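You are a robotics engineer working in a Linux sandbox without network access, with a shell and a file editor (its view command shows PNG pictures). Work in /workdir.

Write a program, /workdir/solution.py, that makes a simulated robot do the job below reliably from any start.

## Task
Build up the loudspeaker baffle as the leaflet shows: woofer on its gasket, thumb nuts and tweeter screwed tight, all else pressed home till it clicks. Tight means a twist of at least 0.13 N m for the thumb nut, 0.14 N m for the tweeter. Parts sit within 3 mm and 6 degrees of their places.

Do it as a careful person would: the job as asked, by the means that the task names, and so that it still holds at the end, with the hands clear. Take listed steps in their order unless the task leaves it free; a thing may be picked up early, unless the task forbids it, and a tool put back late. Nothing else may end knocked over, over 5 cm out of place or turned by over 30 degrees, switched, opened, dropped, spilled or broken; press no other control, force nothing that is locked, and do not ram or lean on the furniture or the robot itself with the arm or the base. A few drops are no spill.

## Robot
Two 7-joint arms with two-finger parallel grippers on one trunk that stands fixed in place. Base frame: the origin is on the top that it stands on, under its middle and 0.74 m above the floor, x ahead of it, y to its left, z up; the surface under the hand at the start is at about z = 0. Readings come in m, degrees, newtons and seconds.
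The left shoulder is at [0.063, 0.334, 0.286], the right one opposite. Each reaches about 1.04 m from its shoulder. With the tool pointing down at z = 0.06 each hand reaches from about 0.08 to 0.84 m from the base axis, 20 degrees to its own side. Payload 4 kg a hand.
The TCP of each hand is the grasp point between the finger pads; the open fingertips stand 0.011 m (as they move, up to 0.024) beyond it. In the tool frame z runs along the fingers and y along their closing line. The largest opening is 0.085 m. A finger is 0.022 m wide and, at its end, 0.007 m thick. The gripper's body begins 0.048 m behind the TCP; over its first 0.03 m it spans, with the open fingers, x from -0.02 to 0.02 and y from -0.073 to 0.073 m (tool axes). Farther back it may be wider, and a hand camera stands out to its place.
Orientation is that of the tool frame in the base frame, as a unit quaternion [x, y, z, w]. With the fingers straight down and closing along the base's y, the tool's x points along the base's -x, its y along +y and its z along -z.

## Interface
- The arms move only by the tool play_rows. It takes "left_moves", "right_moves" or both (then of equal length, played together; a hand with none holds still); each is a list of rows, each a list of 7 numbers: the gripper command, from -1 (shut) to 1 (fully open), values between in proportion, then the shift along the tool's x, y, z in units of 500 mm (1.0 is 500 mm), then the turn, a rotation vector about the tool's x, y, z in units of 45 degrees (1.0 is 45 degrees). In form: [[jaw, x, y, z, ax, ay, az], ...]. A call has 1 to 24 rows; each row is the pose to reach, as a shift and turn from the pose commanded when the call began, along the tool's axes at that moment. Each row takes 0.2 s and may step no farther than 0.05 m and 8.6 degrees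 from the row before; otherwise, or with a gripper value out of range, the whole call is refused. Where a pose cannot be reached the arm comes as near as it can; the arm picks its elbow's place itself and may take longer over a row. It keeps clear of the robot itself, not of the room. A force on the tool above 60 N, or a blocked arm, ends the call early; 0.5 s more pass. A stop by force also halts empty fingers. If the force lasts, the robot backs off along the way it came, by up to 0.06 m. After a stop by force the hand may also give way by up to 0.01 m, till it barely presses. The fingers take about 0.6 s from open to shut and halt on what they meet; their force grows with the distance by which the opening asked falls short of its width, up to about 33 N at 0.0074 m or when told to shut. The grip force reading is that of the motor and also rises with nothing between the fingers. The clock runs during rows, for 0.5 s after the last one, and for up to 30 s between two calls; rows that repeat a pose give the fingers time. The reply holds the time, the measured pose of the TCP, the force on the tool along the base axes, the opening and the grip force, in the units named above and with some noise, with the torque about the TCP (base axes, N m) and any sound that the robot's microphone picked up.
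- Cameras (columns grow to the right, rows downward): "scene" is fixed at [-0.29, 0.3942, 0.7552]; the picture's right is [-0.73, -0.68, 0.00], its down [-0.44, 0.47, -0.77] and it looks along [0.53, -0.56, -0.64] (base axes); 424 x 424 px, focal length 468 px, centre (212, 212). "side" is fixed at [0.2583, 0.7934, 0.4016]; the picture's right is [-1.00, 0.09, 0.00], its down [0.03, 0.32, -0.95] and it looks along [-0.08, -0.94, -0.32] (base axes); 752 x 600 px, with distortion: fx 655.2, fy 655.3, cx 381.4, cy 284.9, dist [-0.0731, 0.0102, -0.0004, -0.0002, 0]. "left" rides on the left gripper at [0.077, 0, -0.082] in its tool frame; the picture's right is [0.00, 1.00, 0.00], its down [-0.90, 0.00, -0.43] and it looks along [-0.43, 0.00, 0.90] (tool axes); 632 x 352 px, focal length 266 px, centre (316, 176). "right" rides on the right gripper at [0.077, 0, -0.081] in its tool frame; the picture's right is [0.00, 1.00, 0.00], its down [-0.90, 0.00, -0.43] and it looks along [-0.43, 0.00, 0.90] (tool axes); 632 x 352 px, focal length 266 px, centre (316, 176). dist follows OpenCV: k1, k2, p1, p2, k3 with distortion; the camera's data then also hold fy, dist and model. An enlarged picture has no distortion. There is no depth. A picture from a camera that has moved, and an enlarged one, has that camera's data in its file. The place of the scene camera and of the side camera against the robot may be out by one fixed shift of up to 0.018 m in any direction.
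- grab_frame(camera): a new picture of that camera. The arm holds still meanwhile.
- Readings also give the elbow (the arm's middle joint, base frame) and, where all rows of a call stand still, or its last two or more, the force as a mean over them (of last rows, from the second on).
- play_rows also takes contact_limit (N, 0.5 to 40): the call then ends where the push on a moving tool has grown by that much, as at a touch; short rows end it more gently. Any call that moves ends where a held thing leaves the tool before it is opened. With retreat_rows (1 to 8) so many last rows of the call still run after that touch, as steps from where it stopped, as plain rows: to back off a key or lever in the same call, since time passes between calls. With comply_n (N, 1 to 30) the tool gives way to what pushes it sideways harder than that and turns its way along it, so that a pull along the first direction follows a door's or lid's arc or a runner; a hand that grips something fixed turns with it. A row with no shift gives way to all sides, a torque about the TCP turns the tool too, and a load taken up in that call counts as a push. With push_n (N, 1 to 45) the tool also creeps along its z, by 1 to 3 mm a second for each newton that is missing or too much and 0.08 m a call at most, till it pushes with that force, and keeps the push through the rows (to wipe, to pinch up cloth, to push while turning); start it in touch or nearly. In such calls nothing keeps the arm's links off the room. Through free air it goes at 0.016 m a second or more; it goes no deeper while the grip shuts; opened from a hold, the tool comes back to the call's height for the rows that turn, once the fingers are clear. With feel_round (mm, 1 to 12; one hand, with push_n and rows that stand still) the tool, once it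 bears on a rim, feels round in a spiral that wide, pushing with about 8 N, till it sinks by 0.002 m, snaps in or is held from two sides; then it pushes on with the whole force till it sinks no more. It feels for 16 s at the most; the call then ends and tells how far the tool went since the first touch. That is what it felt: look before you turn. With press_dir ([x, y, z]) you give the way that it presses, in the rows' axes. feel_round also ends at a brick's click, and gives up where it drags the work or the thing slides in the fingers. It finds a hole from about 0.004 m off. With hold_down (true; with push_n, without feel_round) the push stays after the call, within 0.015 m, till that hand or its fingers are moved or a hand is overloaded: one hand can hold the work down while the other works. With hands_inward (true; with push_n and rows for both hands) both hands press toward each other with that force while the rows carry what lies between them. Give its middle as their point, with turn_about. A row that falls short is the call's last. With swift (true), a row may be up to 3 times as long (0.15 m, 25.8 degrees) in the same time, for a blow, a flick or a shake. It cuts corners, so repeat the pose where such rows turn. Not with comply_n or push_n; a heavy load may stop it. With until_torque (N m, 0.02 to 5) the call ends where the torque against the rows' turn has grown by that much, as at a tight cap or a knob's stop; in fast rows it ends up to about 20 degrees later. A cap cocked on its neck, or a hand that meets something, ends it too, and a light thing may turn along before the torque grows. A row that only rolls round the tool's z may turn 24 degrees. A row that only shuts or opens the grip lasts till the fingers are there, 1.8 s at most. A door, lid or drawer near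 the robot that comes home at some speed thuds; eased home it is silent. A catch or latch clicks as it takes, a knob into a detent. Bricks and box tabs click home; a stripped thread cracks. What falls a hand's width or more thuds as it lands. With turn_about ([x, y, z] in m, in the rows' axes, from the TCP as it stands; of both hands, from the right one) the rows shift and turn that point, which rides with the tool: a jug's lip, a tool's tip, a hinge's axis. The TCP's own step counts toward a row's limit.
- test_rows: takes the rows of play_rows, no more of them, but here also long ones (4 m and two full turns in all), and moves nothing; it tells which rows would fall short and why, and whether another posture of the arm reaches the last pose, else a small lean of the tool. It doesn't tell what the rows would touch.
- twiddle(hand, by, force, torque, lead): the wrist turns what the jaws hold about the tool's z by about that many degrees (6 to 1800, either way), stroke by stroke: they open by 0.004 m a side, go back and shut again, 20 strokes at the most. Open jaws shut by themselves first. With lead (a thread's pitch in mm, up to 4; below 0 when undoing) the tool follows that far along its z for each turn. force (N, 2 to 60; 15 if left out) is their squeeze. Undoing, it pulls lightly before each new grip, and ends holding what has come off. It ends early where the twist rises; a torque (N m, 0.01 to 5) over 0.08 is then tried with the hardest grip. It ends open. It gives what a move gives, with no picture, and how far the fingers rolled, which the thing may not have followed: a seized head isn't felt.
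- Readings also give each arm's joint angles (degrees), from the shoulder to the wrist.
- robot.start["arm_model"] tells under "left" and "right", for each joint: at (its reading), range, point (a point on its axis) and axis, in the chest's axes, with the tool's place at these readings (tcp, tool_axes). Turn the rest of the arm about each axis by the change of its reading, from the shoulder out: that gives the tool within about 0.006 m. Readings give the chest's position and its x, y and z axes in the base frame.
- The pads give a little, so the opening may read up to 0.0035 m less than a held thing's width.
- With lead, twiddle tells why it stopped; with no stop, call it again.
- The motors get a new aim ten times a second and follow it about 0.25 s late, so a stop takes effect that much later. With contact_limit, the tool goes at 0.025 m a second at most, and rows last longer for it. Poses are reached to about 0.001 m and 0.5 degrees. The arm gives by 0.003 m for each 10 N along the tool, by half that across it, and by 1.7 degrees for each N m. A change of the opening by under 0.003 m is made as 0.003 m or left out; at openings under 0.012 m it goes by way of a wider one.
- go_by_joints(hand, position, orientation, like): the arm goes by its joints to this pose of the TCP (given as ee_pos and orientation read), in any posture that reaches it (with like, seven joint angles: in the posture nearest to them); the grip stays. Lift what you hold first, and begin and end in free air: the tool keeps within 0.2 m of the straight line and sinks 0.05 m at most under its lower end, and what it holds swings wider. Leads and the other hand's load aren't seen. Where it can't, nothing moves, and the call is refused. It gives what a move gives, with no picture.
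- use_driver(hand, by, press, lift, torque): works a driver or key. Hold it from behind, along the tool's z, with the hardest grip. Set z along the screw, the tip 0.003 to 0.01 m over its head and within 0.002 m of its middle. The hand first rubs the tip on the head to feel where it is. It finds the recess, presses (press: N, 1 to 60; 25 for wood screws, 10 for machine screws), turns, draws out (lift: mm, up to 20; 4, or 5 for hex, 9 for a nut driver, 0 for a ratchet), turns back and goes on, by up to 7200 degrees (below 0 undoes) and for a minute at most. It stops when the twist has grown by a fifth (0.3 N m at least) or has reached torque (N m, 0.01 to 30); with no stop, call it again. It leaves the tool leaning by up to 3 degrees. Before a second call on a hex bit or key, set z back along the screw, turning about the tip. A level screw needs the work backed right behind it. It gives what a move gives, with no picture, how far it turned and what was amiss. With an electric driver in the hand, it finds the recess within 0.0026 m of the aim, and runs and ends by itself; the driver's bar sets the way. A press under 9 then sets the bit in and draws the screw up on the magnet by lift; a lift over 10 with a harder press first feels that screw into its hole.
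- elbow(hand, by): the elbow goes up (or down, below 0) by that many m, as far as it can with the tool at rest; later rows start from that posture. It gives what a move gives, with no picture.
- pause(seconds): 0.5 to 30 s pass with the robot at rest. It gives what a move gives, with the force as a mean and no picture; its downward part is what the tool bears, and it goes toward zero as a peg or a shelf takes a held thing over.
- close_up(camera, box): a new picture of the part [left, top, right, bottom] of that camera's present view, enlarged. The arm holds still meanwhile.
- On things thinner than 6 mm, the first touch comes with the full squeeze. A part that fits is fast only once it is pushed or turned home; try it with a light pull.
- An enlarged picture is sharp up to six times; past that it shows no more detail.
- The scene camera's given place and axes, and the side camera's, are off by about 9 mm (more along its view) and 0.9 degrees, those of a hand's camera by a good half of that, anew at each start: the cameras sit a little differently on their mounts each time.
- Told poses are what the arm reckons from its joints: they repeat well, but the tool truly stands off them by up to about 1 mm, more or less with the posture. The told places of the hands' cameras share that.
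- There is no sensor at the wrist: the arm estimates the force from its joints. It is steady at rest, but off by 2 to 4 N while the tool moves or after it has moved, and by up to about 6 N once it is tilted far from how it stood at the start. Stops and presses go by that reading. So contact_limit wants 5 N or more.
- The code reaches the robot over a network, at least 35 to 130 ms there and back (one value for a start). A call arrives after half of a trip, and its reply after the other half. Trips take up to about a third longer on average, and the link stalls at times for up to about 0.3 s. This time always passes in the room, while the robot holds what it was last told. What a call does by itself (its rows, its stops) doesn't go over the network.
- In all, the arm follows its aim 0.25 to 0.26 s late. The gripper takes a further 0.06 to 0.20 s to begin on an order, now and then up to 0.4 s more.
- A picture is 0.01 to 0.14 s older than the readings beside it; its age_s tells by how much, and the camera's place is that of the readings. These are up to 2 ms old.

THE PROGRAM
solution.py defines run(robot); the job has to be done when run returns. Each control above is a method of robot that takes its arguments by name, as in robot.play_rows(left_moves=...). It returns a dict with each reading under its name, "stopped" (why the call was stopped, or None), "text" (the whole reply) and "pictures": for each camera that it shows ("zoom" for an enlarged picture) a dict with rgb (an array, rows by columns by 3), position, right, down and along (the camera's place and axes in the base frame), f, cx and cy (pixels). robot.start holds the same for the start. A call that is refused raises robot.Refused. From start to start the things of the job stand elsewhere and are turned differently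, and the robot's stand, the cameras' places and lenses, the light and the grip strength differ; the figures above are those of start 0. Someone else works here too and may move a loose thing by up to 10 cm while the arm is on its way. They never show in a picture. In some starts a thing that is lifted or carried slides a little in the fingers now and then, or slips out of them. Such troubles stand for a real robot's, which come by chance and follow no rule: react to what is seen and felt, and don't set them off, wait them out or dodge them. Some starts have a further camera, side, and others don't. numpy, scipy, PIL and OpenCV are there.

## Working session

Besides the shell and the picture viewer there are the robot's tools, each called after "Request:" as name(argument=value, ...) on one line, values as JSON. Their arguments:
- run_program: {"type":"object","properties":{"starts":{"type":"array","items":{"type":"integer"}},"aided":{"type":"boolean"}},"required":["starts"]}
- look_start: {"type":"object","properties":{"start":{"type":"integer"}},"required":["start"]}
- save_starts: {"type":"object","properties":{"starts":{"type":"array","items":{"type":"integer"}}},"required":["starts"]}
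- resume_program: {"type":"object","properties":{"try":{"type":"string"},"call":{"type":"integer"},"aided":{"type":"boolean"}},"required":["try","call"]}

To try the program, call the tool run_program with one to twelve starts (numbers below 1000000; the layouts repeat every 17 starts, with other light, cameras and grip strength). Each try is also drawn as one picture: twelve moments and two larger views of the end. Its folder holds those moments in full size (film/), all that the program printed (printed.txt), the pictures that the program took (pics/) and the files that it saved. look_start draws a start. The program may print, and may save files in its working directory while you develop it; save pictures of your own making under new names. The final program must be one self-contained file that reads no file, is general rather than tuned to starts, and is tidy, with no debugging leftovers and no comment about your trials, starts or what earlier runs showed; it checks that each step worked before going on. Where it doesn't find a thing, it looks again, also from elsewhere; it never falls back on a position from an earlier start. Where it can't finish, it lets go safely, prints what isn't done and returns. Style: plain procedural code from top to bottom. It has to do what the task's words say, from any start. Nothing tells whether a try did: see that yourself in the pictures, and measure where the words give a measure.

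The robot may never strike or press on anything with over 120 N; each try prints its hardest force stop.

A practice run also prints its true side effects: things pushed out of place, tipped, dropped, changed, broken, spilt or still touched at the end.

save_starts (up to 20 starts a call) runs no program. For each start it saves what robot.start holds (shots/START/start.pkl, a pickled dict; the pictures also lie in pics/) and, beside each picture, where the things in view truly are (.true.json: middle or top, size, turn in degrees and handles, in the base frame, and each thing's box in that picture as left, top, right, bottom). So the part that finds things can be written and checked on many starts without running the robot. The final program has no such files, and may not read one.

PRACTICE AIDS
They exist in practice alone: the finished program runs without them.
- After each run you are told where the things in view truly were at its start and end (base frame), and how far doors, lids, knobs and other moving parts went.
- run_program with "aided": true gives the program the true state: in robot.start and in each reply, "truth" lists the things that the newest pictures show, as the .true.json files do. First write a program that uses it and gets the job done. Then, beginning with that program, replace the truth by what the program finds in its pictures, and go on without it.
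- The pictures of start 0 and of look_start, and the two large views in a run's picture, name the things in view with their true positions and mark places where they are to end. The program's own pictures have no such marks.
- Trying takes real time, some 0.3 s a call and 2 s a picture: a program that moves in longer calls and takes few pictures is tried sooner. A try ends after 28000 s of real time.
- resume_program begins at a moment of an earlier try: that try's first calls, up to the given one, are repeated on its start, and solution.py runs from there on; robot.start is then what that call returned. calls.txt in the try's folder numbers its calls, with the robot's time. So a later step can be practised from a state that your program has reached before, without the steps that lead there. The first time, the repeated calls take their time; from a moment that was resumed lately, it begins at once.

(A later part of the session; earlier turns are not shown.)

```bash
cd /workdir && cat src/30_edges.py src/40_room.py
```

```text
# ---------------------------------------------------------------- fitting shapes to edges in a picture

def project(view, points):
    """Pixels (counted so that a pixel's middle is whole) of points given in the base frame."""
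    p = (points - view["pose"][:3, 3]) @ view["pose"][:3, :3]
    return view["f"] * p[..., :2] / np.maximum(p[..., 2:], 0.01) + view["centre"]


def on_level(view, pixels, z):
    """The points at height z that these pixels show."""
    rays = np.concatenate([(np.asarray(pixels, float) - view["centre"]) / view["f"],
                           np.ones(np.shape(pixels)[:-1] + (1,))], -1) @ view["pose"][:3, :3].T
    eye = view["pose"][:3, 3]
    return eye + rays * (z - eye[2]) / np.minimum(rays[..., 2:], -0.05)


def in_picture(view, pixels, border=2):
    rows, columns = view["rgb"].shape[:2]
    return ((pixels >= border) & (pixels < np.array([columns, rows]) - 1 - border)).all(-1)


def hidden(solids, points, eye, shrink=0.35 * MM):
    """Which points one of the solids hides from the eye (all in the solids' frame)."""
    rays = eye - points
    rays = np.where(np.abs(rays) < 1e-9, 1e-9, rays)
    out = np.zeros(len(points), bool)
    for kind, middle, half in solids:
        start, half = points - middle, np.maximum(half - shrink, 0.1 * MM)
        a, b = (-half - start) / rays, (half - start) / rays
        enter, leave = np.minimum(a, b), np.maximum(a, b)
        if kind == "drum":
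            qa = (rays[:, :2] ** 2).sum(1)
            qb = (rays[:, :2] * start[:, :2]).sum(1)
            room = qb ** 2 - qa * ((start[:, :2] ** 2).sum(1) - half[0] ** 2)
            root = np.where(room > 0, np.sqrt(np.abs(room)), -1.0)
            enter[:, 0] = enter[:, 1] = (-qb - root) / qa
            leave[:, 0] = leave[:, 1] = (-qb + root) / qa
        out |= np.maximum(enter.max(1), 0) < np.minimum(leave.min(1), 1)
    return out


def line_points(a, b, step):
    n = max(int(np.linalg.norm(b - a) / step), 1)
    t = (np.arange(n)[:, None] + 1) / (n + 1)
    return a + t * (b - a), np.tile(unit(b - a), (n, 1))


def ring_points(middle, radius, step):
    a = np.linspace(0, 2 * np.pi, 4 * int(np.pi * radius / step / 2 + 1), endpoint=False)
    out = np.column_stack([np.cos(a), np.sin(a), 0 * a])
    return middle + radius * out, np.cross(Z, out)


def outline(shape, eye, step):
    """Points on the edges of a shape that the eye sees, with the edges' directions (shape's frame)."""
    found = [ring_points(m, r, step) for m, r in shape.get("rings", [])]
    found += [line_points(a, b, step) for a, b in shape.get("lines", [])]
    for kind, middle, half in shape["solids"]:
        if kind == "drum":
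            found += [ring_points(middle + s * half[2] * Z, half[0], step) for s in (-1, 1)]
            toward = (eye - middle) * (1, 1, 0)
            cosine = half[0] / max(np.linalg.norm(toward), 1e-6)
            for s in (-1, 1) if cosine < 0.8 else ():
                side = half[0] * (cosine * unit(toward) + s * np.sqrt(1 - cosine ** 2) * np.cross(Z, unit(toward)))
                found.append(line_points(middle + side - half[2] * Z, middle + side + half[2] * Z, step))
        elif kind == "box":
            rounding = shape.get("rounding", 0)
            for along, a, b in ((X, Y, Z), (Y, Z, X), (Z, X, Y)):
                for a, b in ((a, b), (-a, b), (a, -b), (-a, -b)):
                    edge = middle + (a + b) * (half - rounding)
                    seen = [np.dot(eye - edge, n) > 0 for n in (a, b)]
                    if any(seen):
                        out = unit(a + b) if all(seen) else unit(np.cross(along, eye - edge))
                        edge = edge + rounding * out * np.sign(np.dot(out, a + b))
                        found.append(line_points(edge - along * half, edge + along * half, step))
    points, directions = (np.concatenate(v) for v in zip(*found))
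    keep = ~hidden(masses(shape), points, eye)
    return points[keep], directions[keep]


def visible_edges(view, shape, T, screens=(), spacing=5):
    """The outline of a shape at T as far as the picture shows it; screens are (solids, pose) in front of it."""
    eye = view["pose"][:3, 3]
    step = spacing * np.linalg.norm(T[:3, 3] - eye) / view["f"]
    points, directions = outline(shape, apply(inverse(T), eye), step)
    world = apply(T, points)
    keep = in_picture(view, project(view, world))
    for solids, S in [*screens, *view["screens"]]:
        back = inverse(S)
        keep &= ~hidden(solids, apply(back, world), apply(back, eye), -0.5 * MM)
    return points[keep], directions[keep]


def pixels_and_normals(view, T, points, directions):
    pixels = project(view, apply(T, points))
    along = unit(project(view, apply(T, points + 1e-4 * directions)) - pixels)
    return pixels, along[:, ::-1] * (1, -1)


def edge_field(view, blur):
    """Per pixel the direction of the edge (angle doubled), of length near 1 where an edge is clear."""
    blur = round(blur, 1)
    if blur not in view["fields"]:
        soft = cv2.GaussianBlur(np.sqrt(view["rgb"] + 20), (0, 0), blur)
        gx, gy = (cv2.Sobel(soft, cv2.CV_32F, a, 1 - a, scale=blur / 8) for a in (1, 0))
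        xx, yy, xy = (gx * gx).sum(2), (gy * gy).sum(2), (gx * gy).sum(2)
        floor = 4 * np.median((xx + yy)[::4, ::4]) + 0.012
        view["fields"][blur] = np.dstack([xx - yy, 2 * xy]) / (xx + yy + floor)[..., None]
    return view["fields"][blur]


def edge_scores(view, poses, points, directions, blur):
    """For each of many poses, how well the picture's edges follow the outline (-1 to 1)."""
    field = edge_field(view, blur)
    turns, places = poses[:, :3, :3].transpose(0, 2, 1), poses[:, None, :3, 3]
    pixels = project(view, points @ turns + places)
    along = unit(project(view, (points + 1e-4 * directions) @ turns + places) - pixels)
    inside = in_picture(view, pixels, 0)
    at = np.where(inside[..., None], np.rint(pixels), 0).astype(int)
    g = field[at[..., 1], at[..., 0]]
    fit = g[..., 0] * (along[..., 1] ** 2 - along[..., 0] ** 2) - 2 * g[..., 1] * along[..., 0] * along[..., 1]
    return (fit * inside).mean(1)


def nearest_edges(view, pixels, normals, reach):
    """Along each normal, the offset of the best edge within reach (pixels) and how clear it is (0 to 1)."""
    offsets = np.arange(-np.ceil(reach) - 4, np.ceil(reach) + 4.1, 0.5)
    strip = 0
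    for side in (-1.5, -0.5, 0.5, 1.5):
        at = (pixels + side * normals[:, ::-1] * (1, -1))[:, None] + offsets[:, None] * normals[:, None]
        strip = strip + cv2.remap(view["rgb"], at.astype(np.float32), None, cv2.INTER_LINEAR,
                                  borderMode=cv2.BORDER_REPLICATE) / 4
    t = np.arange(-6, 7)
    slope = t * np.exp(-t ** 2 / 8.0)
    strength = np.linalg.norm(cv2.filter2D(strip, -1, (slope / slope[7:].sum())[None]), axis=2)
    clear = strength ** 2 / (strength ** 2 + 10.0 ** 2)
    peak = (strength >= np.roll(strength, 1, 1)) & (strength > np.roll(strength, -1, 1))
    merit = peak * (np.abs(offsets) <= reach) * clear * strength ** 0.3 * np.exp(-(offsets / reach) ** 2)
    best = np.clip(merit.argmax(1), 1, len(offsets) - 2)
    rows = np.arange(len(pixels))
    a, b, c = (strength[rows, best + k] for k in (-1, 0, 1))
    exact = offsets[best] + 0.5 * np.clip(0.5 * (c - a) / np.maximum(2 * b - a - c, 1e-6), -1, 1)
    return exact, np.where(merit[rows, best] > 0, clear[rows, best], 0)


def refine(view, shape, T, frame, freedom, screens=(), reaches=(6, 4, 3, 2.5, 2, 2)):
    """Move the shape onto the picture's edges.

    freedom tells how far it may be off along (m) and about (radians) the axes of frame.
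    Returns its pose and the share of its outline that lies on edges.
    """
    free = np.flatnonzero(freedom)
    basis = np.eye(6)[free] * np.asarray(freedom)[free, None]
    local, total, share = inverse(frame) @ T, np.zeros(len(free)), 0.0
    for reach in reaches:
        points, directions = visible_edges(view, shape, T, screens)
        if len(points) < 12:
            return T, 0.0
        pixels, normals = pixels_and_normals(view, T, points, directions)
        offsets, clear = nearest_edges(view, pixels, normals, reach)
        moved = [project(view, apply(frame @ nudge((total + 0.01 * e) @ basis) @ local, points))
                 for e in np.eye(len(free))]
        J = np.column_stack([100 * ((m - pixels) * normals).sum(1) for m in moved])
        step = np.zeros(len(free))
        for _ in range(4):
            weight = clear / (1 + ((offsets - J @ step) / (0.3 * reach)) ** 2) ** 2 / 9
            step = np.linalg.solve(J.T * weight @ J + np.eye(len(free)), J.T * weight @ offsets - total)
        total += step
        T = frame @ nudge(total @ basis) @ local
        share = np.mean((clear > 0.4) & (np.abs(offsets - J @ step) < 1.5))
    return T, share



# ---------------------------------------------------------------- where an arm can go

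SHOULDERS = {"left": np.array([0.06, 0.33, 0.2857]), "right": np.array([0.06, -0.33, 0.2857])}
UPPER_ARM, FOREARM, WRIST = 0.4208, 0.3144, 0.3095
WIDEST = 85.3 * MM
ROOM = 12 * MM  # kept round a hand on its way
DOWN = spin(X, 180)


def fingertip(opening):
    """How far the fingertips stand beyond the TCP: they come forward as the jaws close."""
    return np.sqrt((57.5 * MM) ** 2 - (37 * MM - (WIDEST - opening) / 2) ** 2) - 33 * MM


def pads(opening):
    """The fingers as solids in the tool's frame."""
    y, z = opening / MM / 2, fingertip(opening) / MM
    return [solid for s in (-1, 1) for solid in (box(-11, 11, *sorted((s * y, s * (y + 7.5))), z - 38, z),
                                                 box(-14, 14, *sorted((s * (y + 2), s * (y + 16))), z - 60, z - 25))]


def hand_solids(opening):
    """The whole hand, with some air round it, as solids in the tool's frame."""
    return pads(opening) + [box(-62, 106, -80, 80, -165, -45), drum(58, -340, -165)]


def hand_balls(opening):
    """The hand as balls (x, y, z, radius) in the tool's frame."""
    y, z = opening / MM / 2, fingertip(opening) / MM
    half = [(x, y + 3.5, z - back, 3.5) for x in (-7.5, -2.5, 2.5, 7.5) for back in (3.5, 9, 15, 21, 28, 35)]
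    half += [(x, y + out, z, 0) for x in (-11, 11) for out in (0, 7)]
    half += [(x, y + out, z - back, 6) for x in (-8, 8) for out, back in ((7, 31), (12, 38), (18, 44), (24, 51))]
    half += [(x, t * (y + 25) + (1 - t) * 62, z - 88 + 37 * t, 12) for x in (-5, 5) for t in (0, 0.4, 0.75)]
    half += [(x, t * (y + 7) + (1 - t) * 13, -70 + t * (z + 25), 8) for x in (-13, 13) for t in (0.1, 0.5, 0.9)]
    half += [(0, 15, -72, 24), (-45, 10, -84, 16), (-45, 10, -100, 16), (66, 26, -138, 23), (86, 6, -82, 17)]
    whole = half + [(x, -y, z, r) for x, y, z, r in half]
    whole += [(60, 0, -96, 18), (88, 0, -97, 18), (66, 0, -138, 23), (0, 0, -310, 55)]
    whole += [(0, 0, z, 44) for z in (-108, -135, -165, -200, -235, -270)]
    return np.array(whole) * MM


def load_balls(kind, T):
    """A part as balls, with T its pose in the tool's frame."""
    points = apply(T, skin(body(kind), 12 * MM))
    return np.column_stack([points, np.full(len(points), 1 * MM)])


def named(job, name):
    return [t for t in job["things"] if t["name"] == name]


def obstacles(job, but=None):
    """All that is in a hand's way, as (solids, pose)."""
    found = [(POSTS, np.eye(4))] + [(FURNITURE, mat["pose"]) for mat in named(job, "mat")]
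    return found + [(body(KINDS[t["name"]]), t["pose"]) for t in job["things"] if t is not but]


def clearance(bodies, tools, balls, enough=30 * MM):
    """For each tool pose, the least gap between its balls and the bench or the bodies."""
    points = (balls[:, :3] @ tools[:, :3, :3].transpose(0, 2, 1) + tools[:, None, :3, 3]).reshape(-1, 3)
    radii = np.tile(balls[:, 3], len(tools))
    gaps, lowest = np.minimum(points[:, 2] - radii, enough), points[:, 2] - radii - enough
    for solids, T in bodies:
        for shape, middle, half in solids:
            centre, reach = apply(T, middle), np.abs(T[:3, :3]) @ half
            near = np.flatnonzero(lowest < centre[2] + reach[2])
            for k in (1, 0):
                near = near[np.abs(points[near, k] - centre[k]) < reach[k] + radii[near] + enough]
            out = np.abs((points[near] - centre) @ T[:3, :3])
            if shape == "drum":
                out[:, 0], out[:, 1] = np.hypot(out[:, 0], out[:, 1]), -1
            out -= half
            gap = np.linalg.norm(np.maximum(out, 0), axis=1) + np.minimum(out.max(1), 0)
            gaps[near] = np.minimum(gaps[near], gap - radii[near])
    return gaps.reshape(len(tools), -1).min(1)


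def about(axis, angles):
    return Rotation.from_rotvec(np.outer(angles, axis))


def stances(hand, tools):
    """Tool poses in terms that suit the arm: the wrist's distance and bearing from the shoulder, the TCP's height,
    the tool's lean (two numbers) and its roll, which is 0 with the camera on the far side (m and radians)."""
    wrist = tools[:, :3, 3] - WRIST * tools[:, :3, 2] - SHOULDERS[hand]
    bearing = np.arctan2(wrist[:, 1], wrist[:, 0])
    local = (about(Z, -bearing) * Rotation.from_matrix(tools[:, :3, :3])).as_matrix()
    lean = unit(np.cross(-Z, local[:, :, 2])) * np.arccos(np.clip(-local[:, 2:, 2], -1, 1))
    camera = Rotation.from_rotvec(-lean).apply(local[:, :, 0])
    return np.column_stack([np.hypot(wrist[:, 0], wrist[:, 1]), bearing, tools[:, 2, 3], lean[:, :2],
                            np.arctan2(camera[:, 1], camera[:, 0])])


def tools_at(hand, stance):
    """The inverse of stances."""
    distance, bearing, height, lean_x, lean_y, roll = stance.T
    turns = about(Z, bearing) * Rotation.from_rotvec(np.column_stack([lean_x, lean_y, 0 * roll])) * about(Z, roll)
    tools = np.tile(np.eye(4), (len(stance), 1, 1))
    tools[:, :3, :3] = turns.as_matrix() @ DOWN[:3, :3]
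    tools[:, :3, 3] = SHOULDERS[hand] + about(Z, bearing).apply(X) * distance[:, None] + WRIST * tools[:, :3, 2]
    tools[:, 2, 3] = height
    return tools


def joint_angles(hand, tools):
    """The joint angles (degrees) for each tool pose, with the elbow straight up."""
    wrist = tools[:, :3, 3] - WRIST * tools[:, :3, 2] - SHOULDERS[hand]
    bearing, out = np.arctan2(wrist[:, 1], wrist[:, 0]), np.hypot(wrist[:, 0], wrist[:, 1])
    bend = np.arccos(np.clip(((wrist ** 2).sum(1) - UPPER_ARM ** 2 - FOREARM ** 2) / (2 * UPPER_ARM * FOREARM), -1, 1))
    pitch = np.arctan2(out, wrist[:, 2]) - np.arctan2(FOREARM * np.sin(bend), UPPER_ARM + FOREARM * np.cos(bend))
    rest = (about(Z, bearing) * about(Y, pitch + bend)).inv().as_matrix() @ tools[:, :3, :3] * (-1, -1, 1)
    sign = np.where(rest[:, 0, 2] < 0, -1, 1)
    side = 1 if hand == "left" else -1
    return np.degrees(np.column_stack([
        -side * bearing, pitch, 0 * bend, bend, side * np.arctan2(sign * rest[:, 1, 2], sign * rest[:, 0, 2]),
        sign * np.arccos(np.clip(rest[:, 2, 2], -1, 1)), side * np.arctan2(sign * rest[:, 2, 1], -sign * rest[:, 2, 0])]))


def toward_limits(hand, tools):
    """For each tool pose, how near the arm is to each of its limits: 0 when far from it, 1 at it."""
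    joints, stance = np.abs(joint_angles(hand, tools)), stances(hand, tools)
    return np.maximum([(joints[:, 3] - 130) / 13, (45 - joints[:, 3]) / 25, (joints[:, 5] - 95) / 18,
                       (joints[:, 0] - 110) / 50, (np.degrees(np.abs(stance[:, 5])) - 100) / 65,
                       (0.17 - stance[:, 0]) / 0.02], 0)


def strain(hand, tools):
    """How awkward each tool pose is for the arm: 0 when easy, infinite when out of reach."""
    shares = toward_limits(hand, tools)
    return np.where((shares > 1).any(0), np.inf, 2 * (shares ** 2).sum(0))


def between(hand, a, b):
    """Tool poses from one stance to another, in small steps."""
    count = int(max(np.abs(b - a) / (0.008, 0.015, 0.008, 0.02, 0.02, 0.06))) + 2
    return tools_at(hand, np.linspace(a, b, count))


def ways_out(hand, tool, bodies, balls):
    """Short clear moves from the pose to one with free air over it, the shortest first."""
    need = min(clearance(bodies, tool[None], balls)[0], ROOM) - 1 * MM
    for step in sorted(grid((0.12, 0.04), (0.12, 0.04)), key=np.linalg.norm):
        aside = shift(*step, 0.1 * np.linalg.norm(step)) @ tool
        a, b, c = stances(hand, np.array([tool, aside, shift(0, 0, max(0.22 - aside[2, 3], 0)) @ aside]))
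        leg, upward = between(hand, a, b), between(hand, b, c)
        if np.isfinite(strain(hand, upward)).all() and (clearance(bodies, np.vstack([leg, upward]), balls) > need).all():
            yield leg


def route(hand, start, goal, bodies, balls):
    """The lowest way up, across and down from start to goal that keeps clear: its three legs, or None."""
    ends = np.array([start, goal])
    a, b = stances(hand, ends)
    gaps, limit = clearance(bodies, ends, balls), max(toward_limits(hand, ends).max(), 1) + 0.1
    for height in np.arange(min(a[2], b[2]), 0.42, 0.015):
        up, over = a.copy(), b.copy()
        up[2], over[2] = max(a[2], height), max(b[2], height)
        legs = [between(hand, a, up), between(hand, up, over), between(hand, over, b)]
        gone = np.linalg.norm(legs[1][:, None, :3, 3] - ends[:, :3, 3], axis=2)
        needs = [gaps[0], (gaps + 0.15 * gone).min(1), gaps[1]]
        if toward_limits(hand, np.vstack(legs)).max() < limit and all(
                (clearance(bodies, legs[k], balls) > np.minimum(needs[k], ROOM) - 1 * MM).all() for k in (1, 0, 2)):
            return legs
    return None


def way_up(hand, tool, bodies, balls):
    """The legs of a clear way to a high pose near the shoulder, from which the hand can swing past the whole room."""
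    for leg in islice(ways_out(hand, tool, bodies, balls), 10):
        drawn_in = tools_at(hand, stances(hand, leg[-1:]) * (0, 1, 0, 0, 0, 1) + (0.36, 0, 0.3, 0, 0, 0))[0]
        legs = route(hand, leg[-1], drawn_in, bodies, balls)
        if legs:
            return [leg, *legs]
    return None


def roundabout(hand, start, goal, bodies, balls):
    """The legs of a clear way that first gets out into free air at both ends, or None."""
    first, last = (next(ways_out(hand, T, bodies, balls), None) for T in (start, goal))
    if first is None or last is None:
        return None
    across = route(hand, first[-1], last[-1], bodies, balls)
    if across:
        return [first, *across, last[::-1]]
    up, down = (way_up(hand, T, bodies, balls) for T in (start, goal))
    across = up and down and route(hand, up[-1][-1], down[-1][-1], bodies, balls)
    return across and [*up, *across, *(leg[::-1] for leg in down[::-1])]
```

```bash
cd /workdir && cat src/50_move.py src/60_plan.py
```

```text
# ---------------------------------------------------------------- moving a hand

def require(condition, what):
    """Break off the present attempt unless the condition holds."""
    if not condition:
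        raise RuntimeError(what)


def command(job, control, **arguments):
    reply = getattr(job["robot"], control)(**arguments)
    if "left_ee_pos" in reply:
        job["reading"] = reply
        for sound in re.findall("snap|click|pop", reply["text"].partition("heard:")[2]):
            job["clicked"] = sound != "pop"
    return reply


def tool_pose(job, hand):
    return pose(job["reading"][hand + "_ee_pos"], Rotation.from_quat(job["reading"][hand + "_orientation"]).as_matrix())


def opening(job, hand):
    return job["reading"][hand + "_gripper_width"]


def whole_hand(job, hand):
    return hand_solids(opening(job, hand)), tool_pose(job, hand)


def raised(T, height):
    return shift(0, 0, height) @ T


def rows_from(job, hand, tools):
    """The rows that lead from the pose last asked of the hand through these poses."""
    rows, turn = [], np.zeros(3)
    for T in tools:
        d = difference(job["aim"][hand], T)
        turn = min((d[3:], d[3:] - 2 * np.pi * unit(d[3:])), key=lambda v: np.linalg.norm(v - turn))
        rows.append([job["jaw"][hand], *(d[:3] / 0.5).tolist(), *(np.degrees(turn) / 45).tolist()])
    return {hand + "_moves": rows}


def play(job, hand, tools, **options):
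    """Take the tool through these poses, one a row; the last reply.

    The joints move in small jumps, so the pose asked is a better base for the next rows than the pose read,
    as long as the two agree.
    """
    for first in range(0, len(tools), 20):
        some = tools[first:first + 20]
        reply = command(job, "play_rows", **rows_from(job, hand, some), **options)
        error = difference(some[-1], tool_pose(job, hand))
        astray = reply["stopped"] or "push_n" in options or np.linalg.norm(error[:3]) > 1.3 * MM
        job["aim"][hand] = some[-1] @ nudge(error if astray else 0.3 * error)
        if reply["stopped"]:
            break
    return reply


def paced(tools, stride):
    """Rows along a finely stepped way, slower at its ends."""
    steps = np.array([apart(a, b) for a, b in zip(tools, tools[1:])])
    effort = np.concatenate([[0], np.cumsum(np.maximum(steps[:, 0] / stride, steps[:, 1] / 8) + 1e-9)])
    count = int(effort[-1]) + 2
    marks = np.interp(np.arange(1, count + 1), [0, 1, count - 1, count], [0, 0.5, count - 1.5, count - 1])
    places = np.interp(marks / (count - 1) * effort[-1], effort, np.arange(len(tools)))
    firsts = np.minimum(places.astype(int), len(tools) - 2)
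    return [tools[k] @ nudge((p - k) * difference(tools[k], tools[k + 1])) for k, p in zip(firsts, places)]


def straight(job, hand, goal, stride=0.03, rest=0, **options):
    """Move the tool along a straight line, and keep it there for some rows."""
    return play(job, hand, paced([job["aim"][hand], goal], stride) + [goal] * rest, **options)


def settle(job, hand, goal, within=0.8 * MM):
    """Bring the tool as exactly to a nearby pose as its joints allow."""
    for _ in range(4):
        require(not straight(job, hand, goal, rest=1)["stopped"], "the hand met something")
        if near(tool_pose(job, hand), goal, within, 0.5):
            break
    require(near(tool_pose(job, hand), goal, 2.5 * MM, 2), "the hand fell short")


def near(A, B, distance, degrees):
    return np.all(np.less(apart(A, B), (distance, degrees)))


def set_jaws(job, hand, width):
    job["jaw"][hand] = float(np.clip(2 * width / WIDEST - 1, -1, 1))
    return play(job, hand, [job["aim"][hand]])


def sample(tools, count):
    return [tools[round(k)] for k in np.linspace(0, len(tools) - 1, min(len(tools), count))]


def reachable(job, hand, tools):
    """Whether the arm says that it can follow these poses from where it stands."""
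    try:
        return "every row is in reach" in command(job, "test_rows", **rows_from(job, hand, sample(tools, 24)))["text"]
    except job["robot"].Refused:
        return False


def way_to(job, hand, start, goal, load=None, width=WIDEST, beside=None):
    """Rows that lead clear of everything from start to goal, or None.

    load is what the hand carries; beside is the other hand, unless that is taken to be parked.
    """
    balls = hand_balls(width)
    if load:
        balls = np.concatenate([balls, load_balls(KINDS[load["thing"]["name"]], load["held"])])
    bodies = obstacles(job, load and load["thing"]) + [beside or (hand_solids(WIDEST), parking(other(hand)))]
    legs = route(hand, start, goal, bodies, balls) or roundabout(hand, start, goal, bodies, balls)
    if not legs:
        return None
    legs = [leg for leg in legs if not near(leg[0], leg[-1], 1 * MM, 0.5)]
    return [T for leg in legs for T in paced(leg, 0.035 if load else 0.045)] + [goal]


def travel(job, hand, goal, load=None):
    """Go to a pose in free air."""
    tools = way_to(job, hand, job["aim"][hand], goal, load, opening(job, hand), whole_hand(job, other(hand)))
    require(tools and reachable(job, hand, tools), "no way leads there")
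    require(not play(job, hand, tools)["stopped"], "the hand was stopped on its way")
    if not near(tool_pose(job, hand), goal, 3 * MM, 2):
        settle(job, hand, goal)


def parking(hand):
    side = 1 if hand == "left" else -1
    return tools_at(hand, np.array([[0.36, 0.6 * side, 0.3, 0, 0, 0]]))[0]


def straighten(job, hand, goal):
    """Go by the joints to a high pose, so that the arm ends with its elbow up and its wrist unwound."""
    command(job, "go_by_joints", hand=hand, position=goal[:3, 3].tolist(),
            orientation=Rotation.from_matrix(goal[:3, :3]).as_quat().tolist(),
            like=joint_angles(hand, goal[None])[0].tolist())
    job["aim"][hand] = tool_pose(job, hand)


def unwind(job, hand, tool):
    """Roll the hand back to a pose that it has had, the way that unwinds the wrist, and put its elbow up again."""
    wound = job["reading"][hand + "_joint angles"][6] * np.sign(SHOULDERS[hand][1])
    angle = wrap(wound + heading((inverse(job["aim"][hand]) @ tool)[:2, 0])) - wound
    play(job, hand, [job["aim"][hand] @ spin(Z, a) for a in np.linspace(0, angle, int(abs(angle) / 20) + 2)])
    if abs(job["reading"][hand + "_joint angles"][2]) > 25:
        command(job, "elbow", hand=hand, by=0.3)
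        job["aim"][hand] = tool_pose(job, hand)


def park(job, hand):
    """Take an empty hand out of the way."""
    if apart(tool_pose(job, hand), parking(hand))[0] > 0.02:
        travel(job, hand, parking(hand))
    if abs(job["reading"][hand + "_joint angles"][2]) > 25:
        straighten(job, hand, parking(hand))


def other(hand):
    return "right" if hand == "left" else "left"


# ---------------------------------------------------------------- choosing how to take and bring a part

BACK = 45 * MM
STEEPEST = 61


def grip_on(place, lean, supports):
    """The tool's pose in a hold's frame that lays the pads on most of its face, or None.

    The fingertips stay over the supports, given as (the hold's frame, the height to stay over).
    """
    turn = spin(Y, 180 + lean)
    across, along = turn[[0, 2], 0], turn[[0, 2], 2]
    middle = place["face"].mean(0)
    tips = middle + np.mgrid[-24:24.1:0.5, -24:24.1:0.5].reshape(2, -1).T * MM
    for frame, level in supports + place["fences"]:
        up = frame[2, [0, 2]]
        lowest = tips @ up - 11 * MM * abs(across @ up) - 14 * MM * max(along @ up, 0)
        tips = tips[lowest + frame[2, 3] > level - 1e-6]
    offsets = place["face"] - tips[:, None]
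    inside = np.minimum(11 * MM - np.abs(offsets @ across), 18 * MM - np.abs(offsets @ along + 18 * MM))
    cover = np.clip(inside / (3 * MM), 0, 1).mean(1)
    if not len(tips) or cover.max() < 0.03:
        return None, 0
    best = np.argmax(cover - 2 * np.linalg.norm(tips - 8 * MM * along - middle, axis=1))
    return shift(tips[best, 0], 0, tips[best, 1]) @ turn @ shift(0, 0, -fingertip(place["width"])), cover[best]


def ease(hand, tools, width, bodies):
    """For each pose in which the fingers are to shut or open: its cost, the opening and the shift that leads away."""
    best = np.full(len(tools), np.inf), np.zeros(len(tools)), np.zeros((len(tools), 3))
    upward = np.tile(BACK * Z, (len(tools), 1))
    for extra, spare, away in ((0, 16, upward), (1, 8, upward), (2, 10, -BACK * tools[:, :3, 2])):
        gap = min(width + spare * MM, WIDEST)
        line_out = np.repeat(tools[None], 4, 0)
        line_out[:, :, :3, 3] += np.array([0.08, 0.35, 0.7, 1])[:, None, None] * away
        cost = extra + np.maximum(strain(hand, tools), strain(hand, line_out[-1]))
        some = np.flatnonzero(cost < best[0])
        if not len(some):
            continue
        room = clearance(bodies, line_out[:, some].reshape(-1, 4, 4), hand_balls(gap)).reshape(4, -1).min(0)
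        room = np.minimum(room, clearance(bodies, line_out[-1, some], hand_balls(WIDEST)))
        free = np.minimum(*(clearance(bodies, tools[some], hand_balls(w)) for w in (gap, width))) > -1.1 * MM
        cost[some] += np.where(free & (room > 0.5 * MM), 12 * np.exp(-np.maximum(room, 0) / (1.5 * MM)), np.inf)
        better = some[cost[some] < best[0][some]]
        best[0][better], best[1][better], best[2][better] = cost[better], gap, away[better]
    return best


def upright_ways(kind, poses, frame, lean, cant):
    """Of the poses and their look-alike turns, those in which the leaning tool comes from above and closes level."""
    turned = np.array([T @ spin(Z, angle) for T in poses for angle in range(0, 360, kind["turn"])])
    tools = turned @ frame @ spin(Y, 180 + lean)
    good = (np.abs(tools[:, 2, 1]) < np.sin(np.radians(cant))) & (-tools[:, 2, 2] > np.cos(np.radians(STEEPEST)))
    return turned[good], np.flatnonzero(good) // (360 // kind["turn"])


def transfers(job, thing, sources, targets, final, extras=None, spare=False):
    """Ways to take the thing from one of the source poses to one of the target poses, the easiest first."""
    kind, bodies, plans = KINDS[thing["name"]], obstacles(job, thing), []
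    cant = kind.get("cant", 5) if spare else 5
    level = inverse(thing["ground"])
    for place in kind["holds"] + (kind.get("spares", []) if spare else []):
        for lean in kind["leans"] if final else range(-180, 180, 15):
            starts, source = upright_ways(kind, level @ sources, place["frame"], lean, cant)
            ends, target = upright_ways(kind, targets, place["frame"], lean, cant)
            if not len(starts) or not len(ends):
                continue
            supports = [(starts[0] @ place["frame"], min(1.2 * MM, kind["floor"] + 1.2 * MM)),
                        (ends[0] @ place["frame"], ends[0][2, 3] + kind["floor"] if final else 1.5 * MM)]
            grip, cover = grip_on(place, lean, supports)
            if grip is None:
                continue
            grip, starts = place["frame"] @ grip, thing["ground"] @ starts
            tilts = np.degrees(np.arccos(np.clip([-(T @ grip)[2, 2] for T in (starts[0], ends[0])], -1, 1)))
            for hand in SHOULDERS:
                taking = ease(hand, starts @ grip, place["width"], bodies)
                if np.isinf(taking[0]).all():
                    continue
                leaving = ease(hand, ends @ grip, place["width"], bodies)
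                eyes = unit((ends @ grip @ MOUNT)[:, :3, 3] - ends[:, :3, 3])
                leaving[0][:] += 1.5 * final / np.maximum(eyes[:, 2], 0.1)
                rolls = [stances(hand, T @ grip)[:, 5] for T in (starts, ends)]
                cost = taking[0][:, None] + leaving[0] + 0.3 * np.abs(rolls[0][:, None] - rolls[1])
                cost += ((tilts / 40) ** 2).sum() - 2 * cover + (0 if extras is None else extras[target])
                for number in set(source):
                    mine = np.where((source == number)[:, None], cost, np.inf)
                    for i, j in zip(*np.unravel_index(np.argsort(mine, None)[:12:4], cost.shape)):
                        if np.isfinite(mine[i, j]):
                            plans.append(dict(cost=cost[i, j], hand=hand, grip=grip, width=place["width"], final=final,
                                              source=number, start=starts[i], end=ends[j],
                                              taking=(taking[1][i], taking[2][i]), leaving=(leaving[1][j], leaving[2][j])))
    return sorted(plans, key=lambda plan: plan["cost"])


def free_spots(job, thing, count=5):
    """Places on the mat, near the thing, with room all round."""
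    grid = apply(named(job, "mat")[0]["pose"], np.mgrid[-0.19:0.13:0.02, -0.31:0.32:0.02, 0:1].reshape(3, -1).T)
    radius = np.linalg.norm(np.ptp(skin(body(KINDS[thing["name"]])), axis=0)) / 2
    heights = np.array([pose(p) for p in grid])
    flat = [(solids, shift(0, 0, 0.5) @ T) for solids, T in obstacles(job, thing)]
    room = clearance(flat, shift(0, 0, 0.5) @ heights, np.array([[0, 0, 0.005, radius]]), 0.05)
    cost = np.where(room > 5 * MM, 0.1 * np.linalg.norm(grid - thing["pose"][:3, 3], axis=1) - room, np.inf)
    spots = []
    while len(spots) < count and np.isfinite(cost.min()):
        spots.append(grid[cost.argmin()])
        cost[np.linalg.norm(grid - spots[-1], axis=1) < 0.07] = np.inf
    return spots


def detours(job, thing, goal):
    """Ways to lay the thing on a free spot so that it can be taken better from there."""
    kind, plans = KINDS[thing["name"]], []
    for rank, rest in enumerate(kind["rests"]):
        yaws = [0] if kind["turn"] < 90 and rest[2, 2] > 0.99 else range(0, 360, 30)
        stops = [pose(spot) @ spin(Z, yaw) @ resting(kind, rest) for spot in free_spots(job, thing) for yaw in yaws]
        onward = np.full(len(stops), 30.0 + 10 * rank)
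        for plan in transfers(job, dict(thing, ground=np.eye(4)), stops, [goal], True) if stops else ():
            onward[plan["source"]] = min(onward[plan["source"]], plan["cost"])
        for spare in (False, True) if stops else ():
            if not any(plan["cost"] < 20 for plan in plans):
                plans += transfers(job, thing, [thing["pose"]], stops, False, onward + 4 + 3 * spare, spare)
    return plans


def plans_for(job, thing, goal):
    """Ways to go on with the thing, straight to its goal or by way of a free spot, the easiest first."""
    plans = transfers(job, thing, [thing["pose"]], [goal], True)
    if not plans or plans[0]["cost"] > 10:
        plans += detours(job, thing, goal)
    return sorted(plans, key=lambda plan: plan["cost"])
```

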